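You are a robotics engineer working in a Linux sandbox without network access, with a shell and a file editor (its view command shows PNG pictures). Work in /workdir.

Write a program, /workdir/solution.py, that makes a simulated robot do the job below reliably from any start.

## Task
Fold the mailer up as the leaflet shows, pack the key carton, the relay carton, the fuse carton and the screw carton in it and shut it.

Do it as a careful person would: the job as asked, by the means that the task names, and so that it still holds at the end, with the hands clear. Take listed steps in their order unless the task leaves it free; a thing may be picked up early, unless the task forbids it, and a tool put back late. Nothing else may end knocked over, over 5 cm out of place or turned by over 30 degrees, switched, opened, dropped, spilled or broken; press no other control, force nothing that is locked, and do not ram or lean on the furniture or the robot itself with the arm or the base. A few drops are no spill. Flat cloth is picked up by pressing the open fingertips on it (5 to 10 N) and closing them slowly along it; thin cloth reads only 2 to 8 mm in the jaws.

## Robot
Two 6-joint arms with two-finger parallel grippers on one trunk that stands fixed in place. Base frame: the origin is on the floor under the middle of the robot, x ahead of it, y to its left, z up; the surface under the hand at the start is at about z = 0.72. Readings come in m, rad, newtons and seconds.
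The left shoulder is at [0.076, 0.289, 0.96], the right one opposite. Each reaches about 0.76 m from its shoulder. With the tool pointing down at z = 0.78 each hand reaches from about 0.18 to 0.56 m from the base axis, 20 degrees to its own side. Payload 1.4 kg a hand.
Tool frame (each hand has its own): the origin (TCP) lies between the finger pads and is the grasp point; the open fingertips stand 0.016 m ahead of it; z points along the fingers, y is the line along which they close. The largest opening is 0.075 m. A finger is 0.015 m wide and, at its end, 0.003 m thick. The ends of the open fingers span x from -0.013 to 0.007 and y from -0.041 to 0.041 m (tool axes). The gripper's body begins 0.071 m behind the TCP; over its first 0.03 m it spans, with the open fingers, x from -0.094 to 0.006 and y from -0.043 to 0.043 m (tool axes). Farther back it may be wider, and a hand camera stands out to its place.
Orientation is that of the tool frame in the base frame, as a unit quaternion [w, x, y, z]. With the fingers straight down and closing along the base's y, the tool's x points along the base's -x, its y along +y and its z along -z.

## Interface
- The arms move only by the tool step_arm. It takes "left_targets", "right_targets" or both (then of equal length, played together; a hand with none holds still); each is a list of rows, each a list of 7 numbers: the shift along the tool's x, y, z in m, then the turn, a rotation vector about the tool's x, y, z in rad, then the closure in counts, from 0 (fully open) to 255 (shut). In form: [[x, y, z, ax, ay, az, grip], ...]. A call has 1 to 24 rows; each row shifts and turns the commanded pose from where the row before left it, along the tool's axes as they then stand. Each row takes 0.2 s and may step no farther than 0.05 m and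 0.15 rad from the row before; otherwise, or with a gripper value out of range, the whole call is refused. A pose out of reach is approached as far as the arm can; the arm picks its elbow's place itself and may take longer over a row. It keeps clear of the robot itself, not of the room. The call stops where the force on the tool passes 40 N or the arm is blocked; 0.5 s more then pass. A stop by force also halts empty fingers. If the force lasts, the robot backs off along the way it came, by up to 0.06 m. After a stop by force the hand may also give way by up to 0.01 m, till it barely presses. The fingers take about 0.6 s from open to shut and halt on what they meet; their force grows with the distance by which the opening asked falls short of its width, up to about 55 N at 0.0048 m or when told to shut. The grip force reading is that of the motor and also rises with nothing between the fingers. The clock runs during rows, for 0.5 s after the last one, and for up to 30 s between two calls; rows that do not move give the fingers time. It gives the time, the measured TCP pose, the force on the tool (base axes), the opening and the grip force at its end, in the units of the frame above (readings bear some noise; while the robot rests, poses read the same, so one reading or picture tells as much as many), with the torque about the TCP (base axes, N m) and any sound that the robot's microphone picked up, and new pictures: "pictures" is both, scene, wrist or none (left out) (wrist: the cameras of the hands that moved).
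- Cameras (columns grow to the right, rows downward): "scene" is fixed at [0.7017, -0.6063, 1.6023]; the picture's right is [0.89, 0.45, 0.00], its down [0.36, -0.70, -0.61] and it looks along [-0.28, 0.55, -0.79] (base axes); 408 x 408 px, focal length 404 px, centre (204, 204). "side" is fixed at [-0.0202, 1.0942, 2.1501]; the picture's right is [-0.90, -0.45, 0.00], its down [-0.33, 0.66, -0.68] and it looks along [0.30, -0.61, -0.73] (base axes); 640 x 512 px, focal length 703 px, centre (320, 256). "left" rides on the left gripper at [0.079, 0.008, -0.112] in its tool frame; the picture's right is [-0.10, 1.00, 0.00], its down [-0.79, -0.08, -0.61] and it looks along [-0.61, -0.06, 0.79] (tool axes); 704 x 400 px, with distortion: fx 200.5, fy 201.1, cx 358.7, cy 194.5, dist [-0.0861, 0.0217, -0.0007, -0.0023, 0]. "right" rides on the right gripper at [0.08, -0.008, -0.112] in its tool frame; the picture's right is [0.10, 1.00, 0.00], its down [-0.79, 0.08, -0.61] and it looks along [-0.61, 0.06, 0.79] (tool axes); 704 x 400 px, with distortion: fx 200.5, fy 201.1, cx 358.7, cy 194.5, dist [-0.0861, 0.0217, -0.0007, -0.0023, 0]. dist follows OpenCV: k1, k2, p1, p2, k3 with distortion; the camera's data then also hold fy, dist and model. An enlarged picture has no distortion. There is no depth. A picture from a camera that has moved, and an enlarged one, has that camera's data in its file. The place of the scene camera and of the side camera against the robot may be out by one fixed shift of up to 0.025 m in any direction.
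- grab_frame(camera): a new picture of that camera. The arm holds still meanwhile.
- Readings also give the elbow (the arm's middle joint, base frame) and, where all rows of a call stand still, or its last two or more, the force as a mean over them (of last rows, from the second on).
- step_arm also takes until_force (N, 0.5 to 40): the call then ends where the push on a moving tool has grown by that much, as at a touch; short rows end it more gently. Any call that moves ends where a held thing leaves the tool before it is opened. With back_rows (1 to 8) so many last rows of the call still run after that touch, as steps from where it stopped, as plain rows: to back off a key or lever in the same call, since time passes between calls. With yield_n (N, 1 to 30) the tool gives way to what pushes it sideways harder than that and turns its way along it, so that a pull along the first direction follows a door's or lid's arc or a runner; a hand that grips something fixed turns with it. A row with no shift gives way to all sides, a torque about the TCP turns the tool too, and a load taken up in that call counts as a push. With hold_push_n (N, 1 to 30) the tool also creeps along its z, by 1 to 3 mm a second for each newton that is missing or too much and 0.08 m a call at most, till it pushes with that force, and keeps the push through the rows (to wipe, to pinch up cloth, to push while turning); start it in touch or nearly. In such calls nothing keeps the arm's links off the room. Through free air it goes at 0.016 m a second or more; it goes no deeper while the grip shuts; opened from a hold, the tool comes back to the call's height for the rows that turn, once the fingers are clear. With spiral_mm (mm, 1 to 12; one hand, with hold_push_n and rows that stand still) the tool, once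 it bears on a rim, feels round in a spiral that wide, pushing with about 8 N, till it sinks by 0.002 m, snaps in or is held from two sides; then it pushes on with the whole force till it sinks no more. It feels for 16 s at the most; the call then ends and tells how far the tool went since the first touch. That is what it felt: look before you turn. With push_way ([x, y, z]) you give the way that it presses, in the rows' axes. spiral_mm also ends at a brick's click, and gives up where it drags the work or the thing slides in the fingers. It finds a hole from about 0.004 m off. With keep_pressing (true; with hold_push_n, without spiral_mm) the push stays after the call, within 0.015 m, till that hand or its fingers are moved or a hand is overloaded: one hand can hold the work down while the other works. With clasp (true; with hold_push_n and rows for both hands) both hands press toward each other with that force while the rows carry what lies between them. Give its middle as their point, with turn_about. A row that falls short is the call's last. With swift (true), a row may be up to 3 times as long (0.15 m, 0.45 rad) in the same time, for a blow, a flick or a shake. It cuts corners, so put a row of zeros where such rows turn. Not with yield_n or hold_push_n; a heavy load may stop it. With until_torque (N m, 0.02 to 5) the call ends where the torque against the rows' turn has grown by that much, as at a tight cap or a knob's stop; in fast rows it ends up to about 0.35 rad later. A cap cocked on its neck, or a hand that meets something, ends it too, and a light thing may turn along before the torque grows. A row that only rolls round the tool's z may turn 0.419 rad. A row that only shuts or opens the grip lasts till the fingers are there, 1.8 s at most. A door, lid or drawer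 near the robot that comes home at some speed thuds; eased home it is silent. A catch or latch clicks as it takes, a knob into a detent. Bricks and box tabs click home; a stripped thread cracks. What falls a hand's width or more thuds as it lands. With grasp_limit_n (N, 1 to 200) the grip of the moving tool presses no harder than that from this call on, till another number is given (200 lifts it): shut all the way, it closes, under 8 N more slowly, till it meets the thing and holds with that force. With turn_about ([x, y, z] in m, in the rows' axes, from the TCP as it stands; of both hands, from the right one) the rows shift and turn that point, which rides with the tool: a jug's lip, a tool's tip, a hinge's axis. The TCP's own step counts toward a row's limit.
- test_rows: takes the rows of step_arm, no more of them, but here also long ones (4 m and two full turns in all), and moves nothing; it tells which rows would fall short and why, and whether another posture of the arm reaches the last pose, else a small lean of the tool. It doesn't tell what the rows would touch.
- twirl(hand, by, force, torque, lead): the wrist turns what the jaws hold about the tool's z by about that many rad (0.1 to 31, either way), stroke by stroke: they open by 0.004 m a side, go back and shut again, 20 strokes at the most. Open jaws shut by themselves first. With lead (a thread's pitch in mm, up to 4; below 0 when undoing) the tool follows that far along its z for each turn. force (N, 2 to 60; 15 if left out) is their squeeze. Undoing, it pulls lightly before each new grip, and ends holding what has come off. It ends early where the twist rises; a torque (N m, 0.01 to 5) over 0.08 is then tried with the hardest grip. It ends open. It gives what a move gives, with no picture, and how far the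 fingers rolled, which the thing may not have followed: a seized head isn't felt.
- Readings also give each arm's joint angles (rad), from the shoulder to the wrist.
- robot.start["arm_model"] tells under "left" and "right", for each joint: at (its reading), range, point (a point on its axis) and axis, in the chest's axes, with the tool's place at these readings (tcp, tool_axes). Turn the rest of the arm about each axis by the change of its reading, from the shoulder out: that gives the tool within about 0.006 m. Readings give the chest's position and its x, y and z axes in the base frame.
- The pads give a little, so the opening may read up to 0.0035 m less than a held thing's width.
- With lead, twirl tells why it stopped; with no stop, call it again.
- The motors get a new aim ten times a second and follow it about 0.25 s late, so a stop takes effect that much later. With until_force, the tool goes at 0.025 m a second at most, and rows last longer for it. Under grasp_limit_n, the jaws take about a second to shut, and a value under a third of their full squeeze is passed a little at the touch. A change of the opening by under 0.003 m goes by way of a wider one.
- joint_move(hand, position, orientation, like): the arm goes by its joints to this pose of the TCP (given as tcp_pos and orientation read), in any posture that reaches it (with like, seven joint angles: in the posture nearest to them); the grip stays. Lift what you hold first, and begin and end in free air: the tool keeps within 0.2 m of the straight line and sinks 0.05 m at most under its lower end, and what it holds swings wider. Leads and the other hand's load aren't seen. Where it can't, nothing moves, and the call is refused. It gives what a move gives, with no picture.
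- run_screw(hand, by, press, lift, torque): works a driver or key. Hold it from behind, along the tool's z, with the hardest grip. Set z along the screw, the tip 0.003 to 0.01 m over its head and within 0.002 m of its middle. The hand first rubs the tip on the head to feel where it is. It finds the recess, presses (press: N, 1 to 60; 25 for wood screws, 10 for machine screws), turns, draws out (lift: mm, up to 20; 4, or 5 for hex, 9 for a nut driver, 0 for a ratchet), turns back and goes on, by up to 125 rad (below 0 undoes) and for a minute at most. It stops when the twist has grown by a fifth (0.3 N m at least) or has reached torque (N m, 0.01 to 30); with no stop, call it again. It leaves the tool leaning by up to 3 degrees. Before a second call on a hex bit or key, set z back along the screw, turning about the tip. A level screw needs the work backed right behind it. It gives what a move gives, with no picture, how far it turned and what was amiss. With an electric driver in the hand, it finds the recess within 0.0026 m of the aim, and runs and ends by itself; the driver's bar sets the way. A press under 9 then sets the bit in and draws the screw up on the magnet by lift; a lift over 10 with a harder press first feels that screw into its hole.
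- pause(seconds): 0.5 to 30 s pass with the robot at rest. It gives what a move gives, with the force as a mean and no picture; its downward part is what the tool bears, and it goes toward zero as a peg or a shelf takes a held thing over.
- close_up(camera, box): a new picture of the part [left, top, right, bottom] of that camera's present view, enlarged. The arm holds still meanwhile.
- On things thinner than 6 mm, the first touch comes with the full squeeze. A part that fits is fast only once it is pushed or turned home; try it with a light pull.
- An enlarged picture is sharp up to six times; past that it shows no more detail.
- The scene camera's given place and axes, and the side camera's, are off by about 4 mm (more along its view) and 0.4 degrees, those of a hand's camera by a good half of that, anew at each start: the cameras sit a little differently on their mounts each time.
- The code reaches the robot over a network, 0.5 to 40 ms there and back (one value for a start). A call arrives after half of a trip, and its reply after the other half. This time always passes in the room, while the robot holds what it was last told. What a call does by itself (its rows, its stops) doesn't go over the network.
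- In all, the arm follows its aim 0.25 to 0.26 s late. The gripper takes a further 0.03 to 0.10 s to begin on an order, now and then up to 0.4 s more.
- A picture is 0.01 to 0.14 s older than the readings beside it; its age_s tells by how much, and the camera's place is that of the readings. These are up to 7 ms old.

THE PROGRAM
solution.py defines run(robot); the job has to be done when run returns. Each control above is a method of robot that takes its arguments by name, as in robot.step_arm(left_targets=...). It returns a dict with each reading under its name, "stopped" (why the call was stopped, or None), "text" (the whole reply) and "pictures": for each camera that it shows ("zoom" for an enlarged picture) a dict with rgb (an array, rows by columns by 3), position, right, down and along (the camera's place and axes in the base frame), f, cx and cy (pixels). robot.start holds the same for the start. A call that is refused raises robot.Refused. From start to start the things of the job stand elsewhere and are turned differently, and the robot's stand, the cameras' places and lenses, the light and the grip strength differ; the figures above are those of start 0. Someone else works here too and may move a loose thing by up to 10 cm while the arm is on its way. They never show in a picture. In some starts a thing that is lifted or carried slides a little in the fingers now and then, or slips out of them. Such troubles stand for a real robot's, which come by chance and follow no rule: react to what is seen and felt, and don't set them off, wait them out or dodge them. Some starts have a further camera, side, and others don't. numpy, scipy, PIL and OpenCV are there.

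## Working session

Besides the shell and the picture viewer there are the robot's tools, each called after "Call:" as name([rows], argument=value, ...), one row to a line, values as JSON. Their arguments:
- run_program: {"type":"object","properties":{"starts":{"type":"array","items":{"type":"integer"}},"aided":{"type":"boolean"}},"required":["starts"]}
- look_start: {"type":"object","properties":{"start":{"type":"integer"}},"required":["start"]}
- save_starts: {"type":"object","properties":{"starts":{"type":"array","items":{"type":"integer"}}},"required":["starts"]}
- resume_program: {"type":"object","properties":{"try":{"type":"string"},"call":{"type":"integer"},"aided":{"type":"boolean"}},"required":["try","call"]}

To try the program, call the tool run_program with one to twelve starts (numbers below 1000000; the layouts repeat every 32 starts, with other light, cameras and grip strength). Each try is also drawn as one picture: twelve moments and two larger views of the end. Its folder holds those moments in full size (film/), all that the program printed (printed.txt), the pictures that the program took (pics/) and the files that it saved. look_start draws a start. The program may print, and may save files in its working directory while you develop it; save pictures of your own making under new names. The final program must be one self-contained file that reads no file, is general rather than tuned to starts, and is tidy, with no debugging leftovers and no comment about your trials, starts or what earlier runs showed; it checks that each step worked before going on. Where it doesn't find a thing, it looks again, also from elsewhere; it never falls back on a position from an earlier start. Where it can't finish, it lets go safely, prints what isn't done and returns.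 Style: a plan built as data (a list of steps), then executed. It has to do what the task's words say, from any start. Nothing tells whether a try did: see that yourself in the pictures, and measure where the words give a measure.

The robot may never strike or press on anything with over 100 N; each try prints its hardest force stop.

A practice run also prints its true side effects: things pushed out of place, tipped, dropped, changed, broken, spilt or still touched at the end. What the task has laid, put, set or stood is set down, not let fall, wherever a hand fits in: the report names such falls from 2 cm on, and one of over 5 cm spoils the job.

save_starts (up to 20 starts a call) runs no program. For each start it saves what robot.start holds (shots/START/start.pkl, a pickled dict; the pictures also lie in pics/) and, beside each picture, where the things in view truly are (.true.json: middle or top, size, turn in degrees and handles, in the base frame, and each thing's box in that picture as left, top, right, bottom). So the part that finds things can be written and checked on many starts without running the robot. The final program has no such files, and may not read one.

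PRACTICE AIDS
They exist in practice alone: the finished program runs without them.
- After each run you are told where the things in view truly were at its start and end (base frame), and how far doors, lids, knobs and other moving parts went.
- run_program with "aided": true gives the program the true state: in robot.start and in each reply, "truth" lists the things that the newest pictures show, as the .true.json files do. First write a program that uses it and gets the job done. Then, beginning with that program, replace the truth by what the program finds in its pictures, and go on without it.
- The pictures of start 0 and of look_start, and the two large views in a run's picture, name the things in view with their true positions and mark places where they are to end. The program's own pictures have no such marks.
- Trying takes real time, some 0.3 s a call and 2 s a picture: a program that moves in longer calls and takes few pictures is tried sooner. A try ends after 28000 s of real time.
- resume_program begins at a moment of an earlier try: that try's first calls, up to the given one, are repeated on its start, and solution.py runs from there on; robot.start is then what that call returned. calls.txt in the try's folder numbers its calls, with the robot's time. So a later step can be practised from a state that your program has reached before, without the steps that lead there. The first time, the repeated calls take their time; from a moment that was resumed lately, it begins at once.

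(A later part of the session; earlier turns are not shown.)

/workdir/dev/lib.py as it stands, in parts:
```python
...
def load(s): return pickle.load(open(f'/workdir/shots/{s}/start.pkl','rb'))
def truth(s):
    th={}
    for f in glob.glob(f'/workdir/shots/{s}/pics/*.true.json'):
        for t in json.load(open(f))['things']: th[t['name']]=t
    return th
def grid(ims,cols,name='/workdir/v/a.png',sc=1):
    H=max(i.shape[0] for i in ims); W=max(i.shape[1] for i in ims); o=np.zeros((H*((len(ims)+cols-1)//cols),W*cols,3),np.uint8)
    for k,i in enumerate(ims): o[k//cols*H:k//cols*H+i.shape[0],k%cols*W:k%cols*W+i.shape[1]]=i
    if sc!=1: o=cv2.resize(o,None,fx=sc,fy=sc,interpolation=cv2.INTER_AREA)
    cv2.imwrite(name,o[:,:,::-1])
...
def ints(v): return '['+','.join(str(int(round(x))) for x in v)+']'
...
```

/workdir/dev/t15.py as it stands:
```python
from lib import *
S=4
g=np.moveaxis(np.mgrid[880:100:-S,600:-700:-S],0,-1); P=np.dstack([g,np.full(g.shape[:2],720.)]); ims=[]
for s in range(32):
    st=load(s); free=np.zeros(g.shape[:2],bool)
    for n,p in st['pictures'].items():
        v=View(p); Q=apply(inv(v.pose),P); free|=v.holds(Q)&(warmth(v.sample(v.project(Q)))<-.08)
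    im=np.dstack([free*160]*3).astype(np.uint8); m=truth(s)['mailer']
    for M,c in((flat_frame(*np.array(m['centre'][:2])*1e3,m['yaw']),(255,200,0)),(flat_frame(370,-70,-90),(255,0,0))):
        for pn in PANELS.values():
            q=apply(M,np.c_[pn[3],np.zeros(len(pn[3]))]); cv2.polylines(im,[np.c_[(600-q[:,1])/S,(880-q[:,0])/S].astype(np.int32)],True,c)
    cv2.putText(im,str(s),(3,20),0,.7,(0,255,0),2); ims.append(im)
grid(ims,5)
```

```bash
cd /workdir; for r in 061 065 068 070 072 073; do echo == $r; cat runs/${r}_start28/log.txt | cut -c1-170 | head -70; done | head -330
```

```text
== 061
#85 swap L[-180,-14,100] e[0,0,0] F[-1,0,-1] R[181,-16,1] e[1,-1,-1] F[1,1,24] 
#86 pre L[-111,113,19] e[0,0,1] F[0,-3,1] 
    eb0 B=80 lbe=-36 liw=1 low=-1 rbe=90 rfe=91 riw=1 M[-3,0,2],1,0
#89 in L[-56,58,23] e[0,2,0] F[-2,-1,2] !!room[ 0.75  0.85  2.15 -0.69  1.76  2.05] 
    eb1 B=73 lbe=169 low=-1 rbe=90 rfe=91 riw=1 rwt=-1 M[-3,0,2],1,0
#91 back L[-200,-1,99] e[0,-1,-1] F[0,0,0] 
    eb2 lbe=88 liw=1 low=-1 rbe=90 rfe=91 riw=1 rwt=-1 M[-3,0,2],1,0
#93 pre L[-122,-104,18] e[-1,0,0] F[0,-1,0] 
    ef0 F=80 lfe=-36 liw=1 low=-1 rbe=90 rfe=91 riw=1 rwt=-1 M[-3,0,2],1,0
#96 in L[-58,-60,21] e[-2,-5,-2] F[0,-1,0] 
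    ef1 F=76 lbe=88 lfe=171 rbe=90 rfe=91 riw=1 rwt=-1 M[-3,0,2],1,0
#99 back L[-200,-1,98] e[0,-1,-2] F[-1,-3,0] 
    ef2 lfe=89 liw=1 rbe=90 rfe=91 riw=1 rwt=-1 M[-3,0,2],1,0
#101 off R[178,-17,78] e[-2,-2,-2] F[1,0,-1] 
#102 to R[199,-13,79] e[-1,-3,-1] F[1,1,0] 
#103 over R[164,-8,32] e[-2,-3,-3] F[0,-1,0] 
    fix  106 at tip [ 2.   0.5 -0.2] [ 0.2 -0.2 -0.1] lfe=89 liw=1 rbe=90 rfe=91 riw=1 rwt=-1 M[-3,0,1],1,0
#105 press R[161,-10,2] e[-5,-5,0] F[2,0,24] 
#106 pinch R[162,-11,1] e[-5,-6,-1] F[2,-1,24] gap67.4 
#107 roll R[163,-9,2] e[-3,-4,0] F[7,0,21] gap66.2 
#108 roll R[160,-9,2] e[-6,-4,0] F[7,-2,23] gap65.3 
#109 open R[166,-9,6] e[0,-4,3] F[0,-1,11] 
#110 up R[164,-7,60] e[-3,-2,0] F[-1,0,-1] 
    f liw=1 rbe=90 rfe=91 rlw=11 rwt=1 M[-3,0,2],1,0
#112 hold L[-69,-34,5] e[1,-1,3] F[1,0,24] R[253,-14,69] e[-2,-2,-1] F[-1,0,0] 
#113 edge R[237,-14,2] e[13,-2,0] F[6,-3,4] 
#114 35 R[204,-15,64] e[2,-3,-1] F[5,0,1] 
    g0 B=74 F=76 lbe=88 lfe=89 rbe=90 rfe=91 riw=22 row=4 rwt=35 M[-3,0,1],1,0
#116 92 R[96,-19,97] e[-9,-7,0] F[1,1,-1] 
    g1 F=76 lbe=88 lfe=89 rbe=90 rfe=91 rlw=11 rwt=18 M[-3,0,1],1,0
#118 top R[80,-26,90] e[-13,-14,-2] F[0,1,1] 
#119 top R[84,-20,83] e[-1,-8,-5] F[-1,-1,1] 
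#120 top R[84,-16,76] e[5,-4,-6] F[0,0,1] 
    g2 F=76 lbe=88 lfe=89 rbe=90 rfe=91 riw=5 rwt=18 M[-3,0,1],1,0
#122 top R[83,-12,69] e[7,0,-6] F[0,0,1] 
#123 top R[80,-12,65] e[6,0,-3] F[1,1,1] 
#124 top R[79,-11,58] e[5,1,-2] F[0,0,0] 
    g3 F=76 lbe=88 lfe=89 rbe=90 rfe=91 riw=5 rwt=18 M[-3,0,1],1,0
#126 slide R[60,-8,63] e[-5,4,5] F[1,-1,-1] 
#127 slide R[54,-11,54] e[-2,1,1] F[0,-1,1] 
#128 slide R[49,-10,46] e[-1,2,1] F[1,-1,0] 
    g4 B=74 F=76 lbe=88 lfe=89 rbe=90 rfe=91 rwt=18 M[-3,0,1],1,0
#130 62 R[56,-12,35] e[0,0,1] F[1,-1,1] 
#131 62 R[65,-13,27] e[2,-1,0] F[1,0,0] 
#132 62 R[73,-12,22] e[1,0,1] F[-1,0,1] 
    g5 F=76 lbe=88 lfe=89 rbe=90 rfe=91 riw=5 rwt=18 M[-3,0,1],1,0
#134 80 R[81,-11,16] e[2,1,0] F[-1,0,0] 
#135 80 R[86,-10,14] e[0,2,0] F[0,0,0] 
    g6 B=74 F=76 lbe=88 lfe=89 rbe=90 rfe=91 riw=5 rwt=18 M[-3,0,1],1,0
#137 pinch R[90,-9,14] e[-5,3,2] F[1,-1,2] gap2.6 
    g7 B=74 F=76 lbe=88 lfe=89 rbe=90 rfe=92 riw=5 rwt=18 M[-3,0,1],1,0
== 065
#169 away L[-220,-20,120] e[0,0,0] F[1,1,0] R[129,-22,120] e[-1,-2,0] F[-1,0,-1] 
#170 over R[94,-11,66] e[-2,-6,-1] F[0,-2,5]  | heard: click, click
    h0 B=89 F=86 liw=1 rfe=90 riw=99 rlw=-2 row=90 rwt=81 M[-3,0,1],1,0
#172 press R[94,-10,67] e[-2,-5,1] F[-1,1,11] 
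    h008 B=89 F=86 liw=1 rfe=90 riw=99 rlw=-2 row=90 rwt=81 M[-3,0,1],1,0
#174 press R[93,-9,65] e[-3,-4,-1] F[1,0,16] 
    h014 B=89 F=86 liw=1 rfe=90 riw=90 rlw=-2 row=90 rwt=91 M[-3,0,1],1,0
#176 press R[93,-11,64] e[-3,-6,-2] F[1,0,23] 
    h020 B=89 F=86 liw=1 rfe=90 riw=87 rlw=-2 row=90 rwt=94 M[-3,0,1],1,0
#178 press R[94,-14,60] e[-2,-9,-6] F[1,1,27] 
    h027 B=89 F=86 liw=1 rfe=90 riw=86 rlw=-2 row=90 rwt=94 M[-3,0,1],1,0
#180 up R[93,-8,100] e[-3,-3,0] F[1,-1,-1] 
    h6 B=89 F=86 liw=1 rfe=90 riw=87 rlw=-2 row=90 rwt=93 M[-3,0,1],1,0
== 068
#213 grip L[-98,-8,24] e[1,4,9] F[1,0,3] gap9.1 
#214 wait L[-98,-8,24] e[1,4,9] F[0,0,2] gap9.1 
    k0 B=89 F=91 lfe=90 liw=111 low=90 lwt=69 rbe=90 riw=87 row=90 rwt=92 M[-2,0,1],1,0
#216 down L[-98,-8,24] e[1,4,3] F[1,1,4] gap9.1 
    k10 B=89 F=91 lfe=90 liw=111 low=90 lwt=69 rbe=90 riw=87 row=90 rwt=92 M[-2,0,1],1,0
#218 down L[-97,-8,24] e[2,4,3] F[1,0,8] gap9.1 
    k11 B=89 F=91 lfe=90 liw=108 low=90 lwt=72 rbe=90 riw=87 row=90 rwt=92 M[-2,0,1],1,0
#220 down L[-96,-7,23] e[3,5,2] F[2,1,14] gap9.4  | heard: click, click
    k12 B=89 F=91 lfe=90 liw=100 low=90 lwt=81 rbe=90 riw=87 row=90 rwt=92 M[-2,0,1],1,0
#222 down L[-97,-13,6] e[2,-1,-14] F[3,3,11] gap9.5 
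    k13 B=89 F=91 lfe=90 liw=96 low=90 lwt=85 riw=87 rlw=-2 row=90 rwt=92 M[-2,0,1],1,0
#224 ease L[-97,-13,6] e[2,-1,0] F[-1,-1,3] gap9.4 
#225 open L[-108,-14,7] e[-9,-2,1] F[-2,-1,6] 
#226 up L[-102,-26,98] e[-2,-1,-2] F[0,0,-1] 
    k7 B=89 F=91 lfe=90 liw=95 low=90 lwt=84 riw=87 row=90 rwt=92 M[-2,0,1],1,0
#228 away L[-129,-21,119] e[1,-1,-1] F[0,1,-1] R[219,-24,118] e[-1,-4,-2] F[0,-1,1] 
#229 ridge L[-97,-4,66] e[0,-2,0] F[-1,-1,16] 
#230 up L[-96,-4,108] e[1,-2,-2] F[0,0,-1] 
    k8 B=88 F=91 liw=88 low=90 lwt=92 lid=-2 rlw=-2 rwt=92 M[-2,0,1],1,0
    k9 B=88 F=91 liw=88 low=90 lwt=92 lid=-2 rlw=-2 rwt=92 M[-2,0,1],1,0
== 070
#233  R[199,-23,149] e[-1,-3,-1] F[-1,1,0] 
#235 over L[-67,-65,34] e[1,-3,0] F[0,0,0] 
#236 near L[-67,-65,34] e[1,-3,0] F[0,0,0] 
#237 grip L[-66,-66,34] e[2,-4,0] F[0,0,2] gap2.1 
#238 lift L[-68,-66,36] e[0,-4,0] F[-1,0,0] gap2.1 
#239 carry L[-61,-64,34] e[7,-2,1] F[3,0,6] gap2.1 
#240 hold L[-61,-64,34] e[7,-2,0] F[3,0,11] gap2.1 
    zc B=88 F=91 lbe=90 liw=88 low=90 lwt=92 lid=-1 riw=87 rwt=92 M[1,-6,2],1,1
#242 behind R[134,82,120] e[0,-3,-2] F[-1,-2,1] 
#243 90 R[92,19,122] e[-1,-1,0] F[3,2,-1] 
    m0 F=91 lbe=90 liw=88 low=90 lwt=92 lid=4 riw=87 rlw=91 row=90 rwt=92 M[-3,-3,3],-0,1
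#245 163 R[54,43,120] e[2,-4,-3] F[3,-1,0] 
    m1 F=90 lbe=90 liw=88 low=90 lwt=91 lid=-3 riw=87 rlw=154 rwt=92 M[-4,-2,2],1,0
#247 centre R[55,54,117] e[1,-5,-4] F[1,0,1] 
#248 grip R[56,55,118] e[2,-4,-3] F[3,0,0] gap6.7 
#249 flat R[56,55,118] e[2,-4,-3] F[3,0,1] gap6.7 
    m2 F=91 lbe=90 liw=88 low=90 lwt=91 riw=87 rlw=172 row=90 rwt=92 M[-3,-3,2],1,0
#251 off R[158,19,165] e[-2,-3,0] F[1,0,-1] 
    m3 B=91 F=91 lbe=90 liw=88 low=90 lwt=91 rlw=96 rwt=92 M[-3,-3,2],1,0
#253  R[228,-23,149] e[-2,-3,-1] F[1,2,0] 
#254 ease L[-69,-60,34] e[3,-3,0] F[1,0,0] gap2.1 
#255 open L[-69,-60,34] e[3,-3,0] F[1,1,0] 
#256 up L[-200,-51,129] e[0,-1,-1] F[0,0,0] 
#257 over R[67,-65,34] e[-1,-3,0] F[0,0,0] 
#258 near R[67,-65,33] e[-1,-3,-1] F[0,0,0] 
#259 grip R[67,-65,33] e[-1,-3,-1] F[-1,0,3] gap1.9 
#260 hold R[64,-64,33] e[-4,-2,-1] F[-2,1,13] gap1.9 
#261 behind L[-135,82,122] e[0,-3,-1] F[0,0,1] 
#262 90 L[-95,21,123] e[-1,1,0] F[-3,3,-1] 
    n0 F=91 lbe=90 liw=88 llw=92 low=90 lwt=91 lid=5 riw=87 row=90 rwt=92 M[-4,-5,3],1,1
#264 163 L[-55,43,120] e[-3,-5,-3] F[-2,-2,1] 
    n1 F=90 lbe=90 liw=88 llw=156 lwt=91 lid=-4 riw=88 row=90 rwt=92 M[-4,-5,2],1,0
#266 centre L[-55,56,120] e[-1,-3,-1] F[-1,1,0] 
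#267 grip L[-55,56,120] e[-1,-3,-1] F[-3,1,0] gap7.0 
#268 flat L[-55,56,120] e[-1,-3,-1] F[-1,0,0] gap7.0 
    n2 F=90 lbe=90 liw=88 llw=172 lwt=91 lid=1 riw=88 row=90 rwt=92 M[-4,-5,2],1,0
#270 ease R[67,-65,33] e[-1,-3,-1] F[0,1,2] gap1.9 
#271 open R[67,-65,33] e[-1,-3,-1] F[0,0,0] 
#272 up R[199,-53,130] e[-1,-3,0] F[-1,1,-1] 
#273 behind R[28,83,226] e[-2,-4,0] F[0,-1,1] 
#274 50 R[33,36,219] e[3,2,6] F[0,3,6] 
    o0 B=90 F=90 lbe=90 liw=88 llw=172 low=90 lwt=91 lid=4 rlw=95 tuck=21 M[1,-9,2],1,0
#276 105 R[28,46,191] e[-2,22,16] F[0,1,6] 
    o1 B=90 lbe=90 liw=88 llw=172 low=90 lwt=91 lid=4 rlw=95 rwt=92 tuck=32 M[1,-8,1],1,0
#278 off L[-160,20,163] e[0,-2,-2] F[0,0,-1] 
    n3 B=91 lbe=90 llw=103 low=90 lwt=91 lid=10 riw=88 rlw=95 rwt=92 tuck=18 M[2,-4,6],-2,4
#280 stop L[-59,64,43] e[1,-5,-2] F[0,2,-1] 
#281 lid R[37,2,153] e[7,-8,-15] F[0,1,0] 
#282 lid R[32,-2,155] e[2,2,-4] F[2,1,0] 
#283 lid R[26,-8,154] e[-4,9,6] F[2,-1,0] 
    q0 B=91 lbe=90 liw=88 llw=103 low=90 lwt=91 lid=3 rlw=95 rwt=92 tuck=13 M[2,-13,30],-2,28
#285 lid R[25,-9,147] e[-5,22,15] F[2,0,3] 
#286 lid R[24,-24,127] e[-6,18,11] F[2,2,5] 
    q1 B=91 lbe=90 liw=88 llw=103 low=90 lwt=91 lid=44 riw=88 rlw=95 rwt=92 M[2,-12,28],-2,26
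#288 lid R[24,-42,103] e[-6,7,4] F[1,1,5] 
#289 lid R[26,-45,92] e[-4,7,4] F[0,2,6] 
    q2 B=91 lbe=90 liw=88 llw=103 low=90 lid=85 riw=88 rlw=95 row=90 rwt=92 M[2,-15,29],-2,26
#291 lid R[25,-39,88] e[-5,14,11] F[1,2,9] 
#292 lid R[23,-36,81] e[-7,18,14] F[-4,1,18] 
    q3 B=91 lbe=90 liw=88 llw=103 low=90 lwt=91 lid=88 riw=88 rlw=95 rwt=92 M[3,-11,16],-2,14
== 072
#273 behind L[-55,59,120] e[-1,-1,-1] F[0,2,-2] gap6.9 R[30,78,225] e[0,-3,-1] F[-1,2,1] 
#274 -15,4,43 L[-56,65,122] e[-2,5,1] F[-1,-3,-2] gap6.9 R[30,54,224] e[0,-8,-2] F[-1,5,2] 
#275 24,4,41 L[-55,62,121] e[-1,2,0] F[0,-3,-2] gap7.0 R[31,42,220] e[1,6,5] F[0,6,3] 
#276 33,4,40 L[-55,62,120] e[-1,2,-1] F[0,-2,-3] gap7.0 R[31,41,218] e[1,9,9] F[1,4,6] 
    o02 B=90 F=90 liw=88 llw=172 low=90 lwt=91 lid=6 rlw=95 rwt=92 tuck=16 M[-3,4,2],-1,0
#278 35,5,39 L[-55,62,119] e[-1,2,-2] F[-1,-4,-3] gap7.0 R[31,39,217] e[1,7,9] F[1,3,6] 
#279 37,6,38 L[-56,62,120] e[-2,2,-1] F[-1,-4,-3] gap7.0 R[31,37,217] e[1,5,10] F[1,3,8] 
#280 41,7,36 L[-56,60,119] e[-2,0,-2] F[-1,-6,-3] gap7.0 R[30,32,213] e[0,0,9] F[1,3,7] 
    o05 B=90 F=90 liw=88 llw=172 low=90 lwt=91 lid=7 rlw=95 rwt=92 tuck=31 M[-3,5,2],-1,0
#282 45,8,36 L[-55,62,120] e[-1,2,-1] F[0,-5,-3] gap7.0 R[30,21,201] e[0,-9,0] F[1,4,6] 
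#283 68,8,36 L[-55,61,119] e[-1,1,-2] F[0,-1,-1] gap7.0 R[29,20,181] e[-1,-6,-7] F[-1,1,6] 
#284 93,8,36 L[-55,60,119] e[-1,0,-2] F[0,2,0] gap7.0 R[30,27,166] e[0,0,-6] F[0,0,7] 
    o08 B=90 F=90 liw=88 llw=172 low=90 lwt=91 lid=6 rlw=95 rwt=92 tuck=121 M[-3,4,1],-0,0
    o20 B=90 F=90 liw=88 llw=172 low=90 lwt=91 lid=6 rlw=95 rwt=92 tuck=121 M[-3,4,1],-0,0
#287 cage L[-55,61,120] e[-1,1,-1] F[-1,1,-1] gap7.0 R[31,19,166] e[1,-4,-6] F[1,-2,3] 
    o21 B=90 liw=88 llw=172 low=90 lwt=91 lid=5 rbe=90 rlw=95 rwt=92 tuck=114 M[-2,4,1],1,0
#289 off L[-161,19,164] e[-1,-2,-2] F[0,0,-1] 
    o93 B=90 llw=104 low=90 lwt=91 lid=6 rbe=90 riw=88 rlw=95 rwt=92 tuck=112 M[-2,4,1],1,0
#291 stop L[-60,69,44] e[0,0,-1] F[-1,2,0] 
#292 lid R[29,6,159] e[3,-3,-6] F[-2,4,4] 
#293 lid R[28,3,157] e[6,8,0] F[0,2,4] 
#294 lid R[18,-4,148] e[0,15,2] F[0,0,5] gap53.0 
    q0 B=91 liw=88 llw=103 low=90 lwt=91 lid=2 riw=88 rlw=95 rwt=92 tuck=115 M[-8,-12,1],1,0
#296 lid R[12,-12,148] e[0,19,17] F[3,2,8] gap52.6 
#297 lid R[11,-28,135] e[1,14,22] F[4,-1,11] gap52.6 
    q1 B=91 liw=88 llw=103 low=90 lwt=91 lid=16 riw=88 rlw=95 rwt=92 tuck=115 M[-11,-16,3],-1,1
#299 lid R[13,-37,121] e[3,11,25] F[5,-3,16] gap52.6 
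#300 lid R[14,-34,110] e[4,16,25] F[3,-2,13] gap52.6 
    q2 B=91 F=90 liw=88 llw=103 low=90 lwt=91 lid=40 rlw=95 rwt=92 tuck=115 M[-10,-13,9],-0,7
#302 lid R[13,-33,102] e[3,19,25] F[4,-1,12] gap52.6 
#303 lid R[13,-33,92] e[3,19,23] F[4,-1,12] gap52.6 
    q3 B=91 F=90 liw=88 llw=103 low=90 lwt=91 lid=57 rlw=95 rwt=92 tuck=115 M[-11,-12,17],-0,15
#305 turn R[5,14,116] e[-5,26,28] F[1,3,15] 
    r0 B=91 F=90 liw=88 llw=103 low=90 lwt=91 lid=28 rlw=95 rwt=92 tuck=88 M[-13,-19,1],-0,0
#307 press R[5,23,95] e[-5,39,31] F[4,1,19] 
    r1 B=91 F=90 liw=88 llw=103 low=90 lwt=91 lid=31 rlw=95 rwt=92 tuck=108 M[-13,-19,1],-0,0
#310 up L[-150,88,119] e[0,-2,-1] F[0,0,-1] R[28,-23,139] e[-2,-3,-1] F[0,-1,-2] 
    r2 B=91 F=90 llw=103 lid=19 rbe=90 riw=88 rlw=95 row=90 rwt=92 tuck=63 M[-2,-66,2],1,0
    s B=91 F=90 llw=103 lid=19 rbe=90 riw=88 rlw=95 row=90 rwt=92 tuck=63 M[-2,-66,2],1,1
== 073
#291 over L[-101,-8,71] e[0,-3,-1] F[0,1,0] 
#292 steer L[-101,-8,71] e[0,-3,-1] F[-1,0,0] 
#293 pin L[-103,-8,63] e[-2,-3,-3] F[-1,0,18] 
#294 l0 N4.0 L2.0 R[29,13,165] e[-6,0,0] F[-1,1,4] 
#295 l9 N3.9 L2.0 R[29,6,162] e[-6,9,5] F[-2,1,6] 
    q01 B=91 F=90 liw=88 llw=104 low=90 lwt=91 lid=10 rlw=95 rwt=92 tuck=115 M[-3,-1,1],1,0
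#297 l12 N3.7 L2.6 R[29,-1,158] e[-6,8,5] F[-1,1,4] 
#298 l17 N3.6 L3.2 R[29,-8,154] e[-6,6,6] F[-1,2,5] 
    q03 B=91 F=90 liw=88 llw=103 low=90 lwt=91 lid=17 rlw=95 rwt=92 tuck=114 M[-3,-1,1],1,0
#300 l21 N3.7 L3.8 R[31,-19,143] e[-4,1,2] F[2,2,2] gap47.3 
#301 l28 N3.7 L3.8 R[33,-32,130] e[-2,-1,0] F[1,1,0] 
    q05 F=90 liw=88 llw=103 low=90 lwt=91 lid=36 riw=88 rlw=95 rwt=92 tuck=115 M[-2,-2,1],-0,0
#303 l38 N3.8 L3.8 R[31,-42,113] e[-4,-2,-1] F[-2,1,3] 
#304 l47 N4.1 L3.8 R[33,-47,96] e[-2,-1,-1] F[-1,0,2] 
    q07 F=90 liw=88 llw=103 low=90 lwt=91 lid=55 riw=88 rlw=95 rwt=92 tuck=115 M[-2,-2,1],-0,0
#306 l56 N3.9 L3.8 R[33,-53,79] e[-2,-3,0] F[0,-2,3] 
    q08 F=90 liw=88 llw=103 low=90 lwt=91 lid=67 riw=88 rlw=95 rwt=92 tuck=108 M[-2,-1,1],-0,0
#308 l65 N4.4 L3.8 R[34,-54,69] e[-1,-3,-1] F[0,-3,3] 
    q09 F=90 liw=88 llw=103 low=90 lwt=91 lid=72 riw=88 rlw=95 rwt=92 tuck=107 M[-2,-1,1],-0,0
#310 turn R[33,-20,80] e[-2,-4,-8] F[1,0,2] 
    r0 F=90 liw=88 llw=103 low=90 lwt=91 lid=78 riw=88 rlw=95 rwt=92 tuck=99 M[-2,-1,1],-0,0
#312 press R[29,-21,64] e[-6,-1,0] F[-1,0,13] 
    r1 F=89 liw=88 llw=103 low=90 lwt=91 lid=91 riw=88 rlw=95 rwt=92 tuck=89 M[-2,-1,1],-0,0
#314 up L[-152,-5,120] e[-2,0,0] F[-1,0,0] R[90,-23,139] e[0,-3,-1] F[-1,1,0] 
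    r2 F=89 liw=88 llw=103 low=90 lwt=91 lid=91 riw=88 rlw=95 row=90 rwt=92 M[-1,-2,1],-0,0
    s F=89 liw=88 llw=103 low=90 lwt=91 lid=91 riw=88 rlw=95 row=90 rwt=92 M[-1,-2,1],-0,0
```

```bash
cd /workdir; python3 dev/t15.py; ls shots/28/pics; python3 -c "
import sys; sys.path.insert(0,'dev')
from lib import *
print([s for s in range(32) if 'side' in load(s)['pictures']])
for s in range(32):
    t=truth(s); m=t['mailer']; print(s,ints(np.array(m['centre'][:2])*1e3),m['yaw'],*[n[0]+ints([*(np.array(t[n+' carton']['centre'][:2])*1e3),t[n+' carton']['yaw']]) if n+' carton' in t else n+'?' for n in ('key','relay','fuse','screw')],[ (k,ints(np.array(v['centre'][:2])*1e3)) for k,v in t.items() if 'carton' not in k and 'mailer' not in k])
"; cat runs/073_start28/printed.txt | tail -20; ls runs/073_start28
```

```text
000_left.json
000_left.png
000_left.true.json
000_right.json
000_right.png
000_right.true.json
000_scene.json
000_scene.png
000_scene.true.json
000_side.json
000_side.png
000_side.true.json
[0, 1, 2, 3, 4, 5, 6, 7, 8, 9, 10, 11, 12, 13, 14, 15, 16, 17, 18, 19, 20, 21, 22, 23, 24, 25, 26, 27, 28, 29, 30, 31]
0 [413,-100] -116.0 k[341,182,-53] r[410,356,-89] f[385,-458,119] s[531,-413,86] []
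1 [371,-68] 26.0 k[300,309,-125] r[448,264,140] f[485,-236,113] s[416,-372,98] []
2 [378,18] -111.0 k[356,396,75] r[433,379,-93] f[554,-282,-125] s[263,-300,67] []
3 [421,-14] -101.0 k[454,414,159] r[420,281,-128] f[438,-319,115] s[549,-362,-89] [('scrap tray', '[430,-565]')]
4 [416,-79] -95.0 k[417,318,-143] r[530,238,-26] f[547,-324,35] s[354,-480,-142] []
5 [450,-71] 13.0 k[309,294,22] r[504,346,106] f[380,-411,61] s[438,-315,-149] []
6 [478,12] -132.0 k[561,252,180] r[445,270,63] f[384,-325,-68] s[448,-250,-49] [('display circuit board', '[413,619]'), ('hold-down bar', '[530,463]')]
7 [376,-102] -134.0 k[401,208,-137] r[229,207,-106] f[340,-528,-3] s[334,-367,134] []
8 [404,-93] -116.0 k[381,209,-159] r[285,107,-124] f[358,-458,35] s[452,-430,23] []
9 [409,7] -70.0 k[542,422,176] r[501,269,-124] f[354,-376,100] s[357,-265,-111] [('display circuit board', '[363,669]'), ('hold-down bar', '[480,558]')]
10 [415,-19] -94.0 k[373,353,-39] r[602,263,-55] f[545,-371,-46] s[380,-424,-112] []
11 [312,-54] -87.0 k[425,284,-48] r[312,328,-141] f[194,-284,-58] s[458,-278,-100] []
12 [471,-148] -122.0 k[496,143,-125] r[604,156,-108] f[513,-479,66] s[486,-406,-165] [('display circuit board', '[491,519]'), ('hold-down bar', '[530,408]')]
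13 [430,-64] -120.0 k[421,237,179] r[447,384,56] f[406,-322,-26] s[342,-473,38] []
14 [447,11] -122.0 k[450,291,-67] r[344,449,-92] f[516,-300,78] s[293,-396,-24] []
15 [357,-35] -78.0 k[498,245,-33] r[553,352,73] f[618,-274,-126] s[532,-245,-4] [('scrap tray', '[380,-565]')]
16 [346,-36] -97.0 k[437,283,-136] r[386,440,-121] f[222,-281,85] s[350,-352,46] []
17 [330,34] -76.0 k[226,393,-128] r[368,312,15] f[271,-353,94] s[394,-310,10] []
18 [308,-212] -132.0 k[381,232,-131] r[352,69,161] f[233,-535,101] s[265,-446,13] []
19 [339,-33] -102.0 k[485,213,-36] r[337,259,22] f[282,-428,-152] s[415,-309,166] []
20 [415,-109] -95.0 k[508,243,-76] r[382,231,-84] f[470,-378,-160] s[551,-341,103] [('scrap tray', '[430,-565]')]
21 [422,-2] -82.0 k[500,276,86] r[599,249,66] f[357,-466,-148] s[562,-324,14] [('scrap tray', '[430,-615]')]
22 [328,-35] -109.0 k[324,315,-84] r[470,214,-179] f[320,-379,5] s[441,-327,173] []
23 [384,-185] -110.0 k[434,208,2] r[483,127,-94] f[299,-467,-60] s[480,-444,113] [('hold-down bar', '[430,508]'), ('display circuit board', '[391,619]')]
24 [310,35] -117.0 k[337,386,-5] r[296,287,67] f[255,-370,136] s[275,-276,-2] []
25 [407,8] -116.0 k[372,345,-117] r[558,313,-175] f[379,-254,-26] s[494,-337,-73] []
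26 [355,25] -106.0 k[499,452,132] r[342,319,-81] f[426,-242,-170] s[311,-264,-131] []
27 [419,-52] -100.0 k[485,297,101] r[398,259,90] f[338,-397,-48] s[555,-352,-123] [('display circuit board', '[363,619]'), ('hold-down bar', '[480,463]')]
28 [373,-120] -91.0 k[305,154,-101] r[500,94,-6] f[466,-332,-17] s[334,-416,-169] []
29 [379,-306] -109.0 k[363,286,148] r[222,209,162] f[329,-36,135] s[231,-270,50] []
30 [455,-141] 12.0 k[440,340,25] r[248,287,-4] f[397,-369,-143] s[254,-314,-155] []
31 [407,0] -122.0 k[276,223,-45] r[402,260,-152] f[230,-289,-128] s[379,-490,-132] []
c291.st
c292.st
c293.st
c294.st
c295.st
c296.st
c297.st
c298.st
c299.st
c300.st
c301.st
c302.st
c303.st
c304.st
c305.st
c306.st
c307.st
c308.st
c309.st
c310.st
c311.st
c312.st
c313.st
c314.st
c315.st
c317.st
calls.txt
film
film.png
full.txt
log.txt
pics
printed.txt
q01.png
q03.png
q05.png
q07.png
q08.png
q09.png
r0.png
r1.png
r2.png
s.png
solution.py
```

View /workdir/v/a.png

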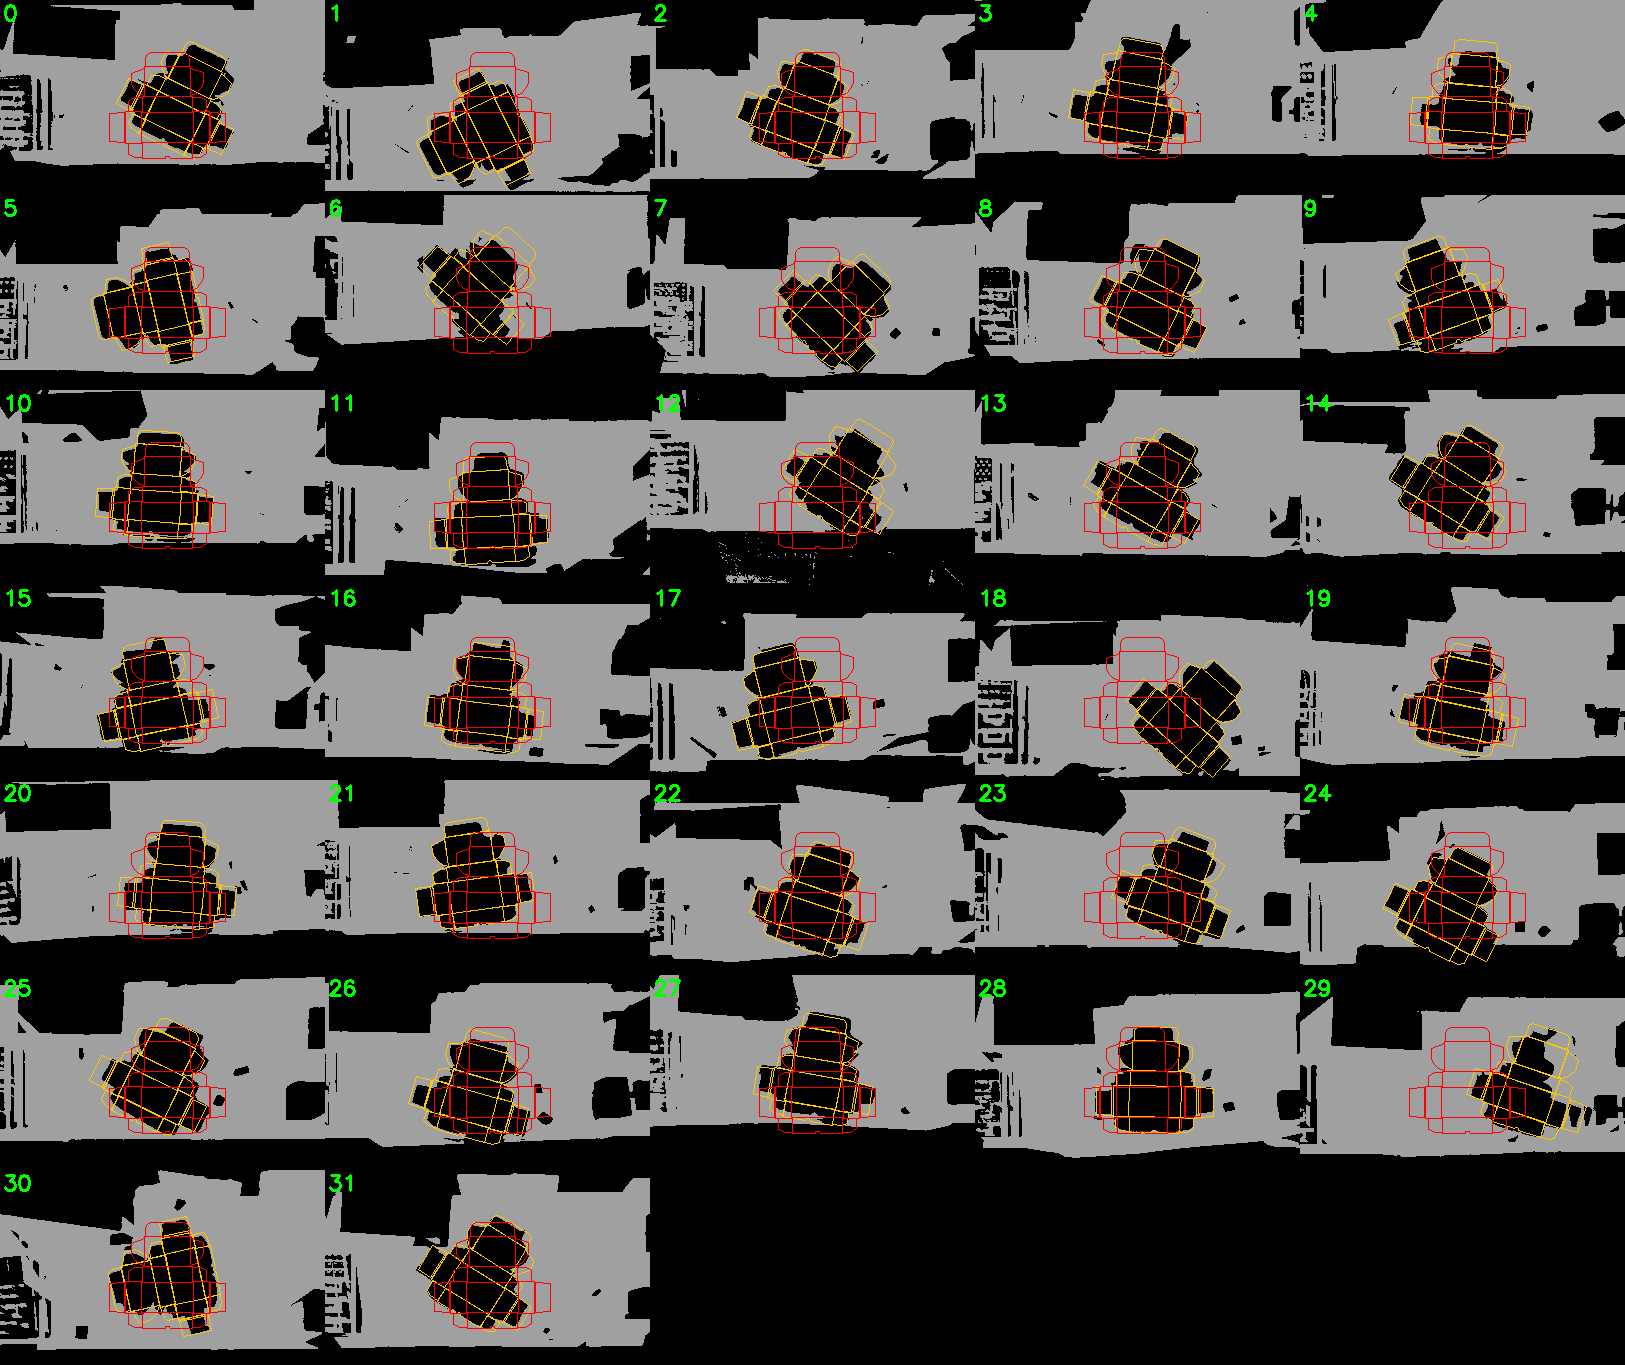

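View /workdir/start0/pics/000_side.png

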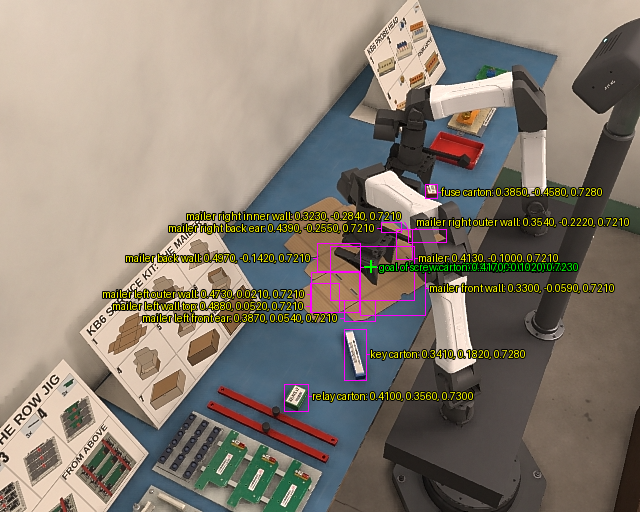

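```bash
cd /workdir; ls runs/*/*.view 2>/dev/null | head -20; ls runs/068_start28/pics | head; cat runs/068_start28/pics/$(ls runs/068_start28/pics | grep json | head -1) | head -c 900; python3 - <<'E'
import sys; sys.path.insert(0,'dev')
from lib import *
fs=['runs/061_start28/eb0.png','runs/061_start28/ef2.png','runs/068_start28/k7.png','runs/068_start28/k8.png']+sorted(glob.glob('runs/061_start28/pics/*left*.png')+glob.glob('runs/061_start28/pics/*right*.png'))[-2:]
print(fs)
grid([cv2.imread(f)[:,:,::-1] for f in fs],3,sc=.8)
E
```

```text
runs/044_start16/zf.view
runs/044_start16/zli.view
runs/044_start16/zri.view
runs/044_start16/zrw.view
runs/044_start28/zf.view
runs/044_start28/zli.view
runs/044_start28/zri.view
runs/044_start28/zrw.view
runs/044_start4/zf.view
runs/044_start4/zli.view
runs/044_start4/zri.view
runs/046_start10/zf.view
runs/046_start10/zli.view
runs/046_start10/zri.view
runs/046_start28/zf.view
runs/046_start28/zli.view
runs/046_start28/zri.view
runs/046_start28/zrw.view
runs/046_start4/zf.view
runs/046_start4/zli.view
259_zoom.json
259_zoom.png
262_zoom.json
262_zoom.png
264_zoom.json
264_zoom.png
266_zoom.json
266_zoom.png
268_zoom.json
268_zoom.png
{"position": [0.2436, -0.0241, 0.8269], "right": [-0.0235, 0.9996, 0.0124], "down": [0.4693, 0.0, 0.883], "along": [0.8827, 0.0265, -0.4691], "f": 307.0, "cx": 347.3, "cy": 256.6, "age_s": 0.083}['runs/061_start28/eb0.png', 'runs/061_start28/ef2.png', 'runs/068_start28/k7.png', 'runs/068_start28/k8.png', 'runs/061_start28/pics/133_right.png']
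```

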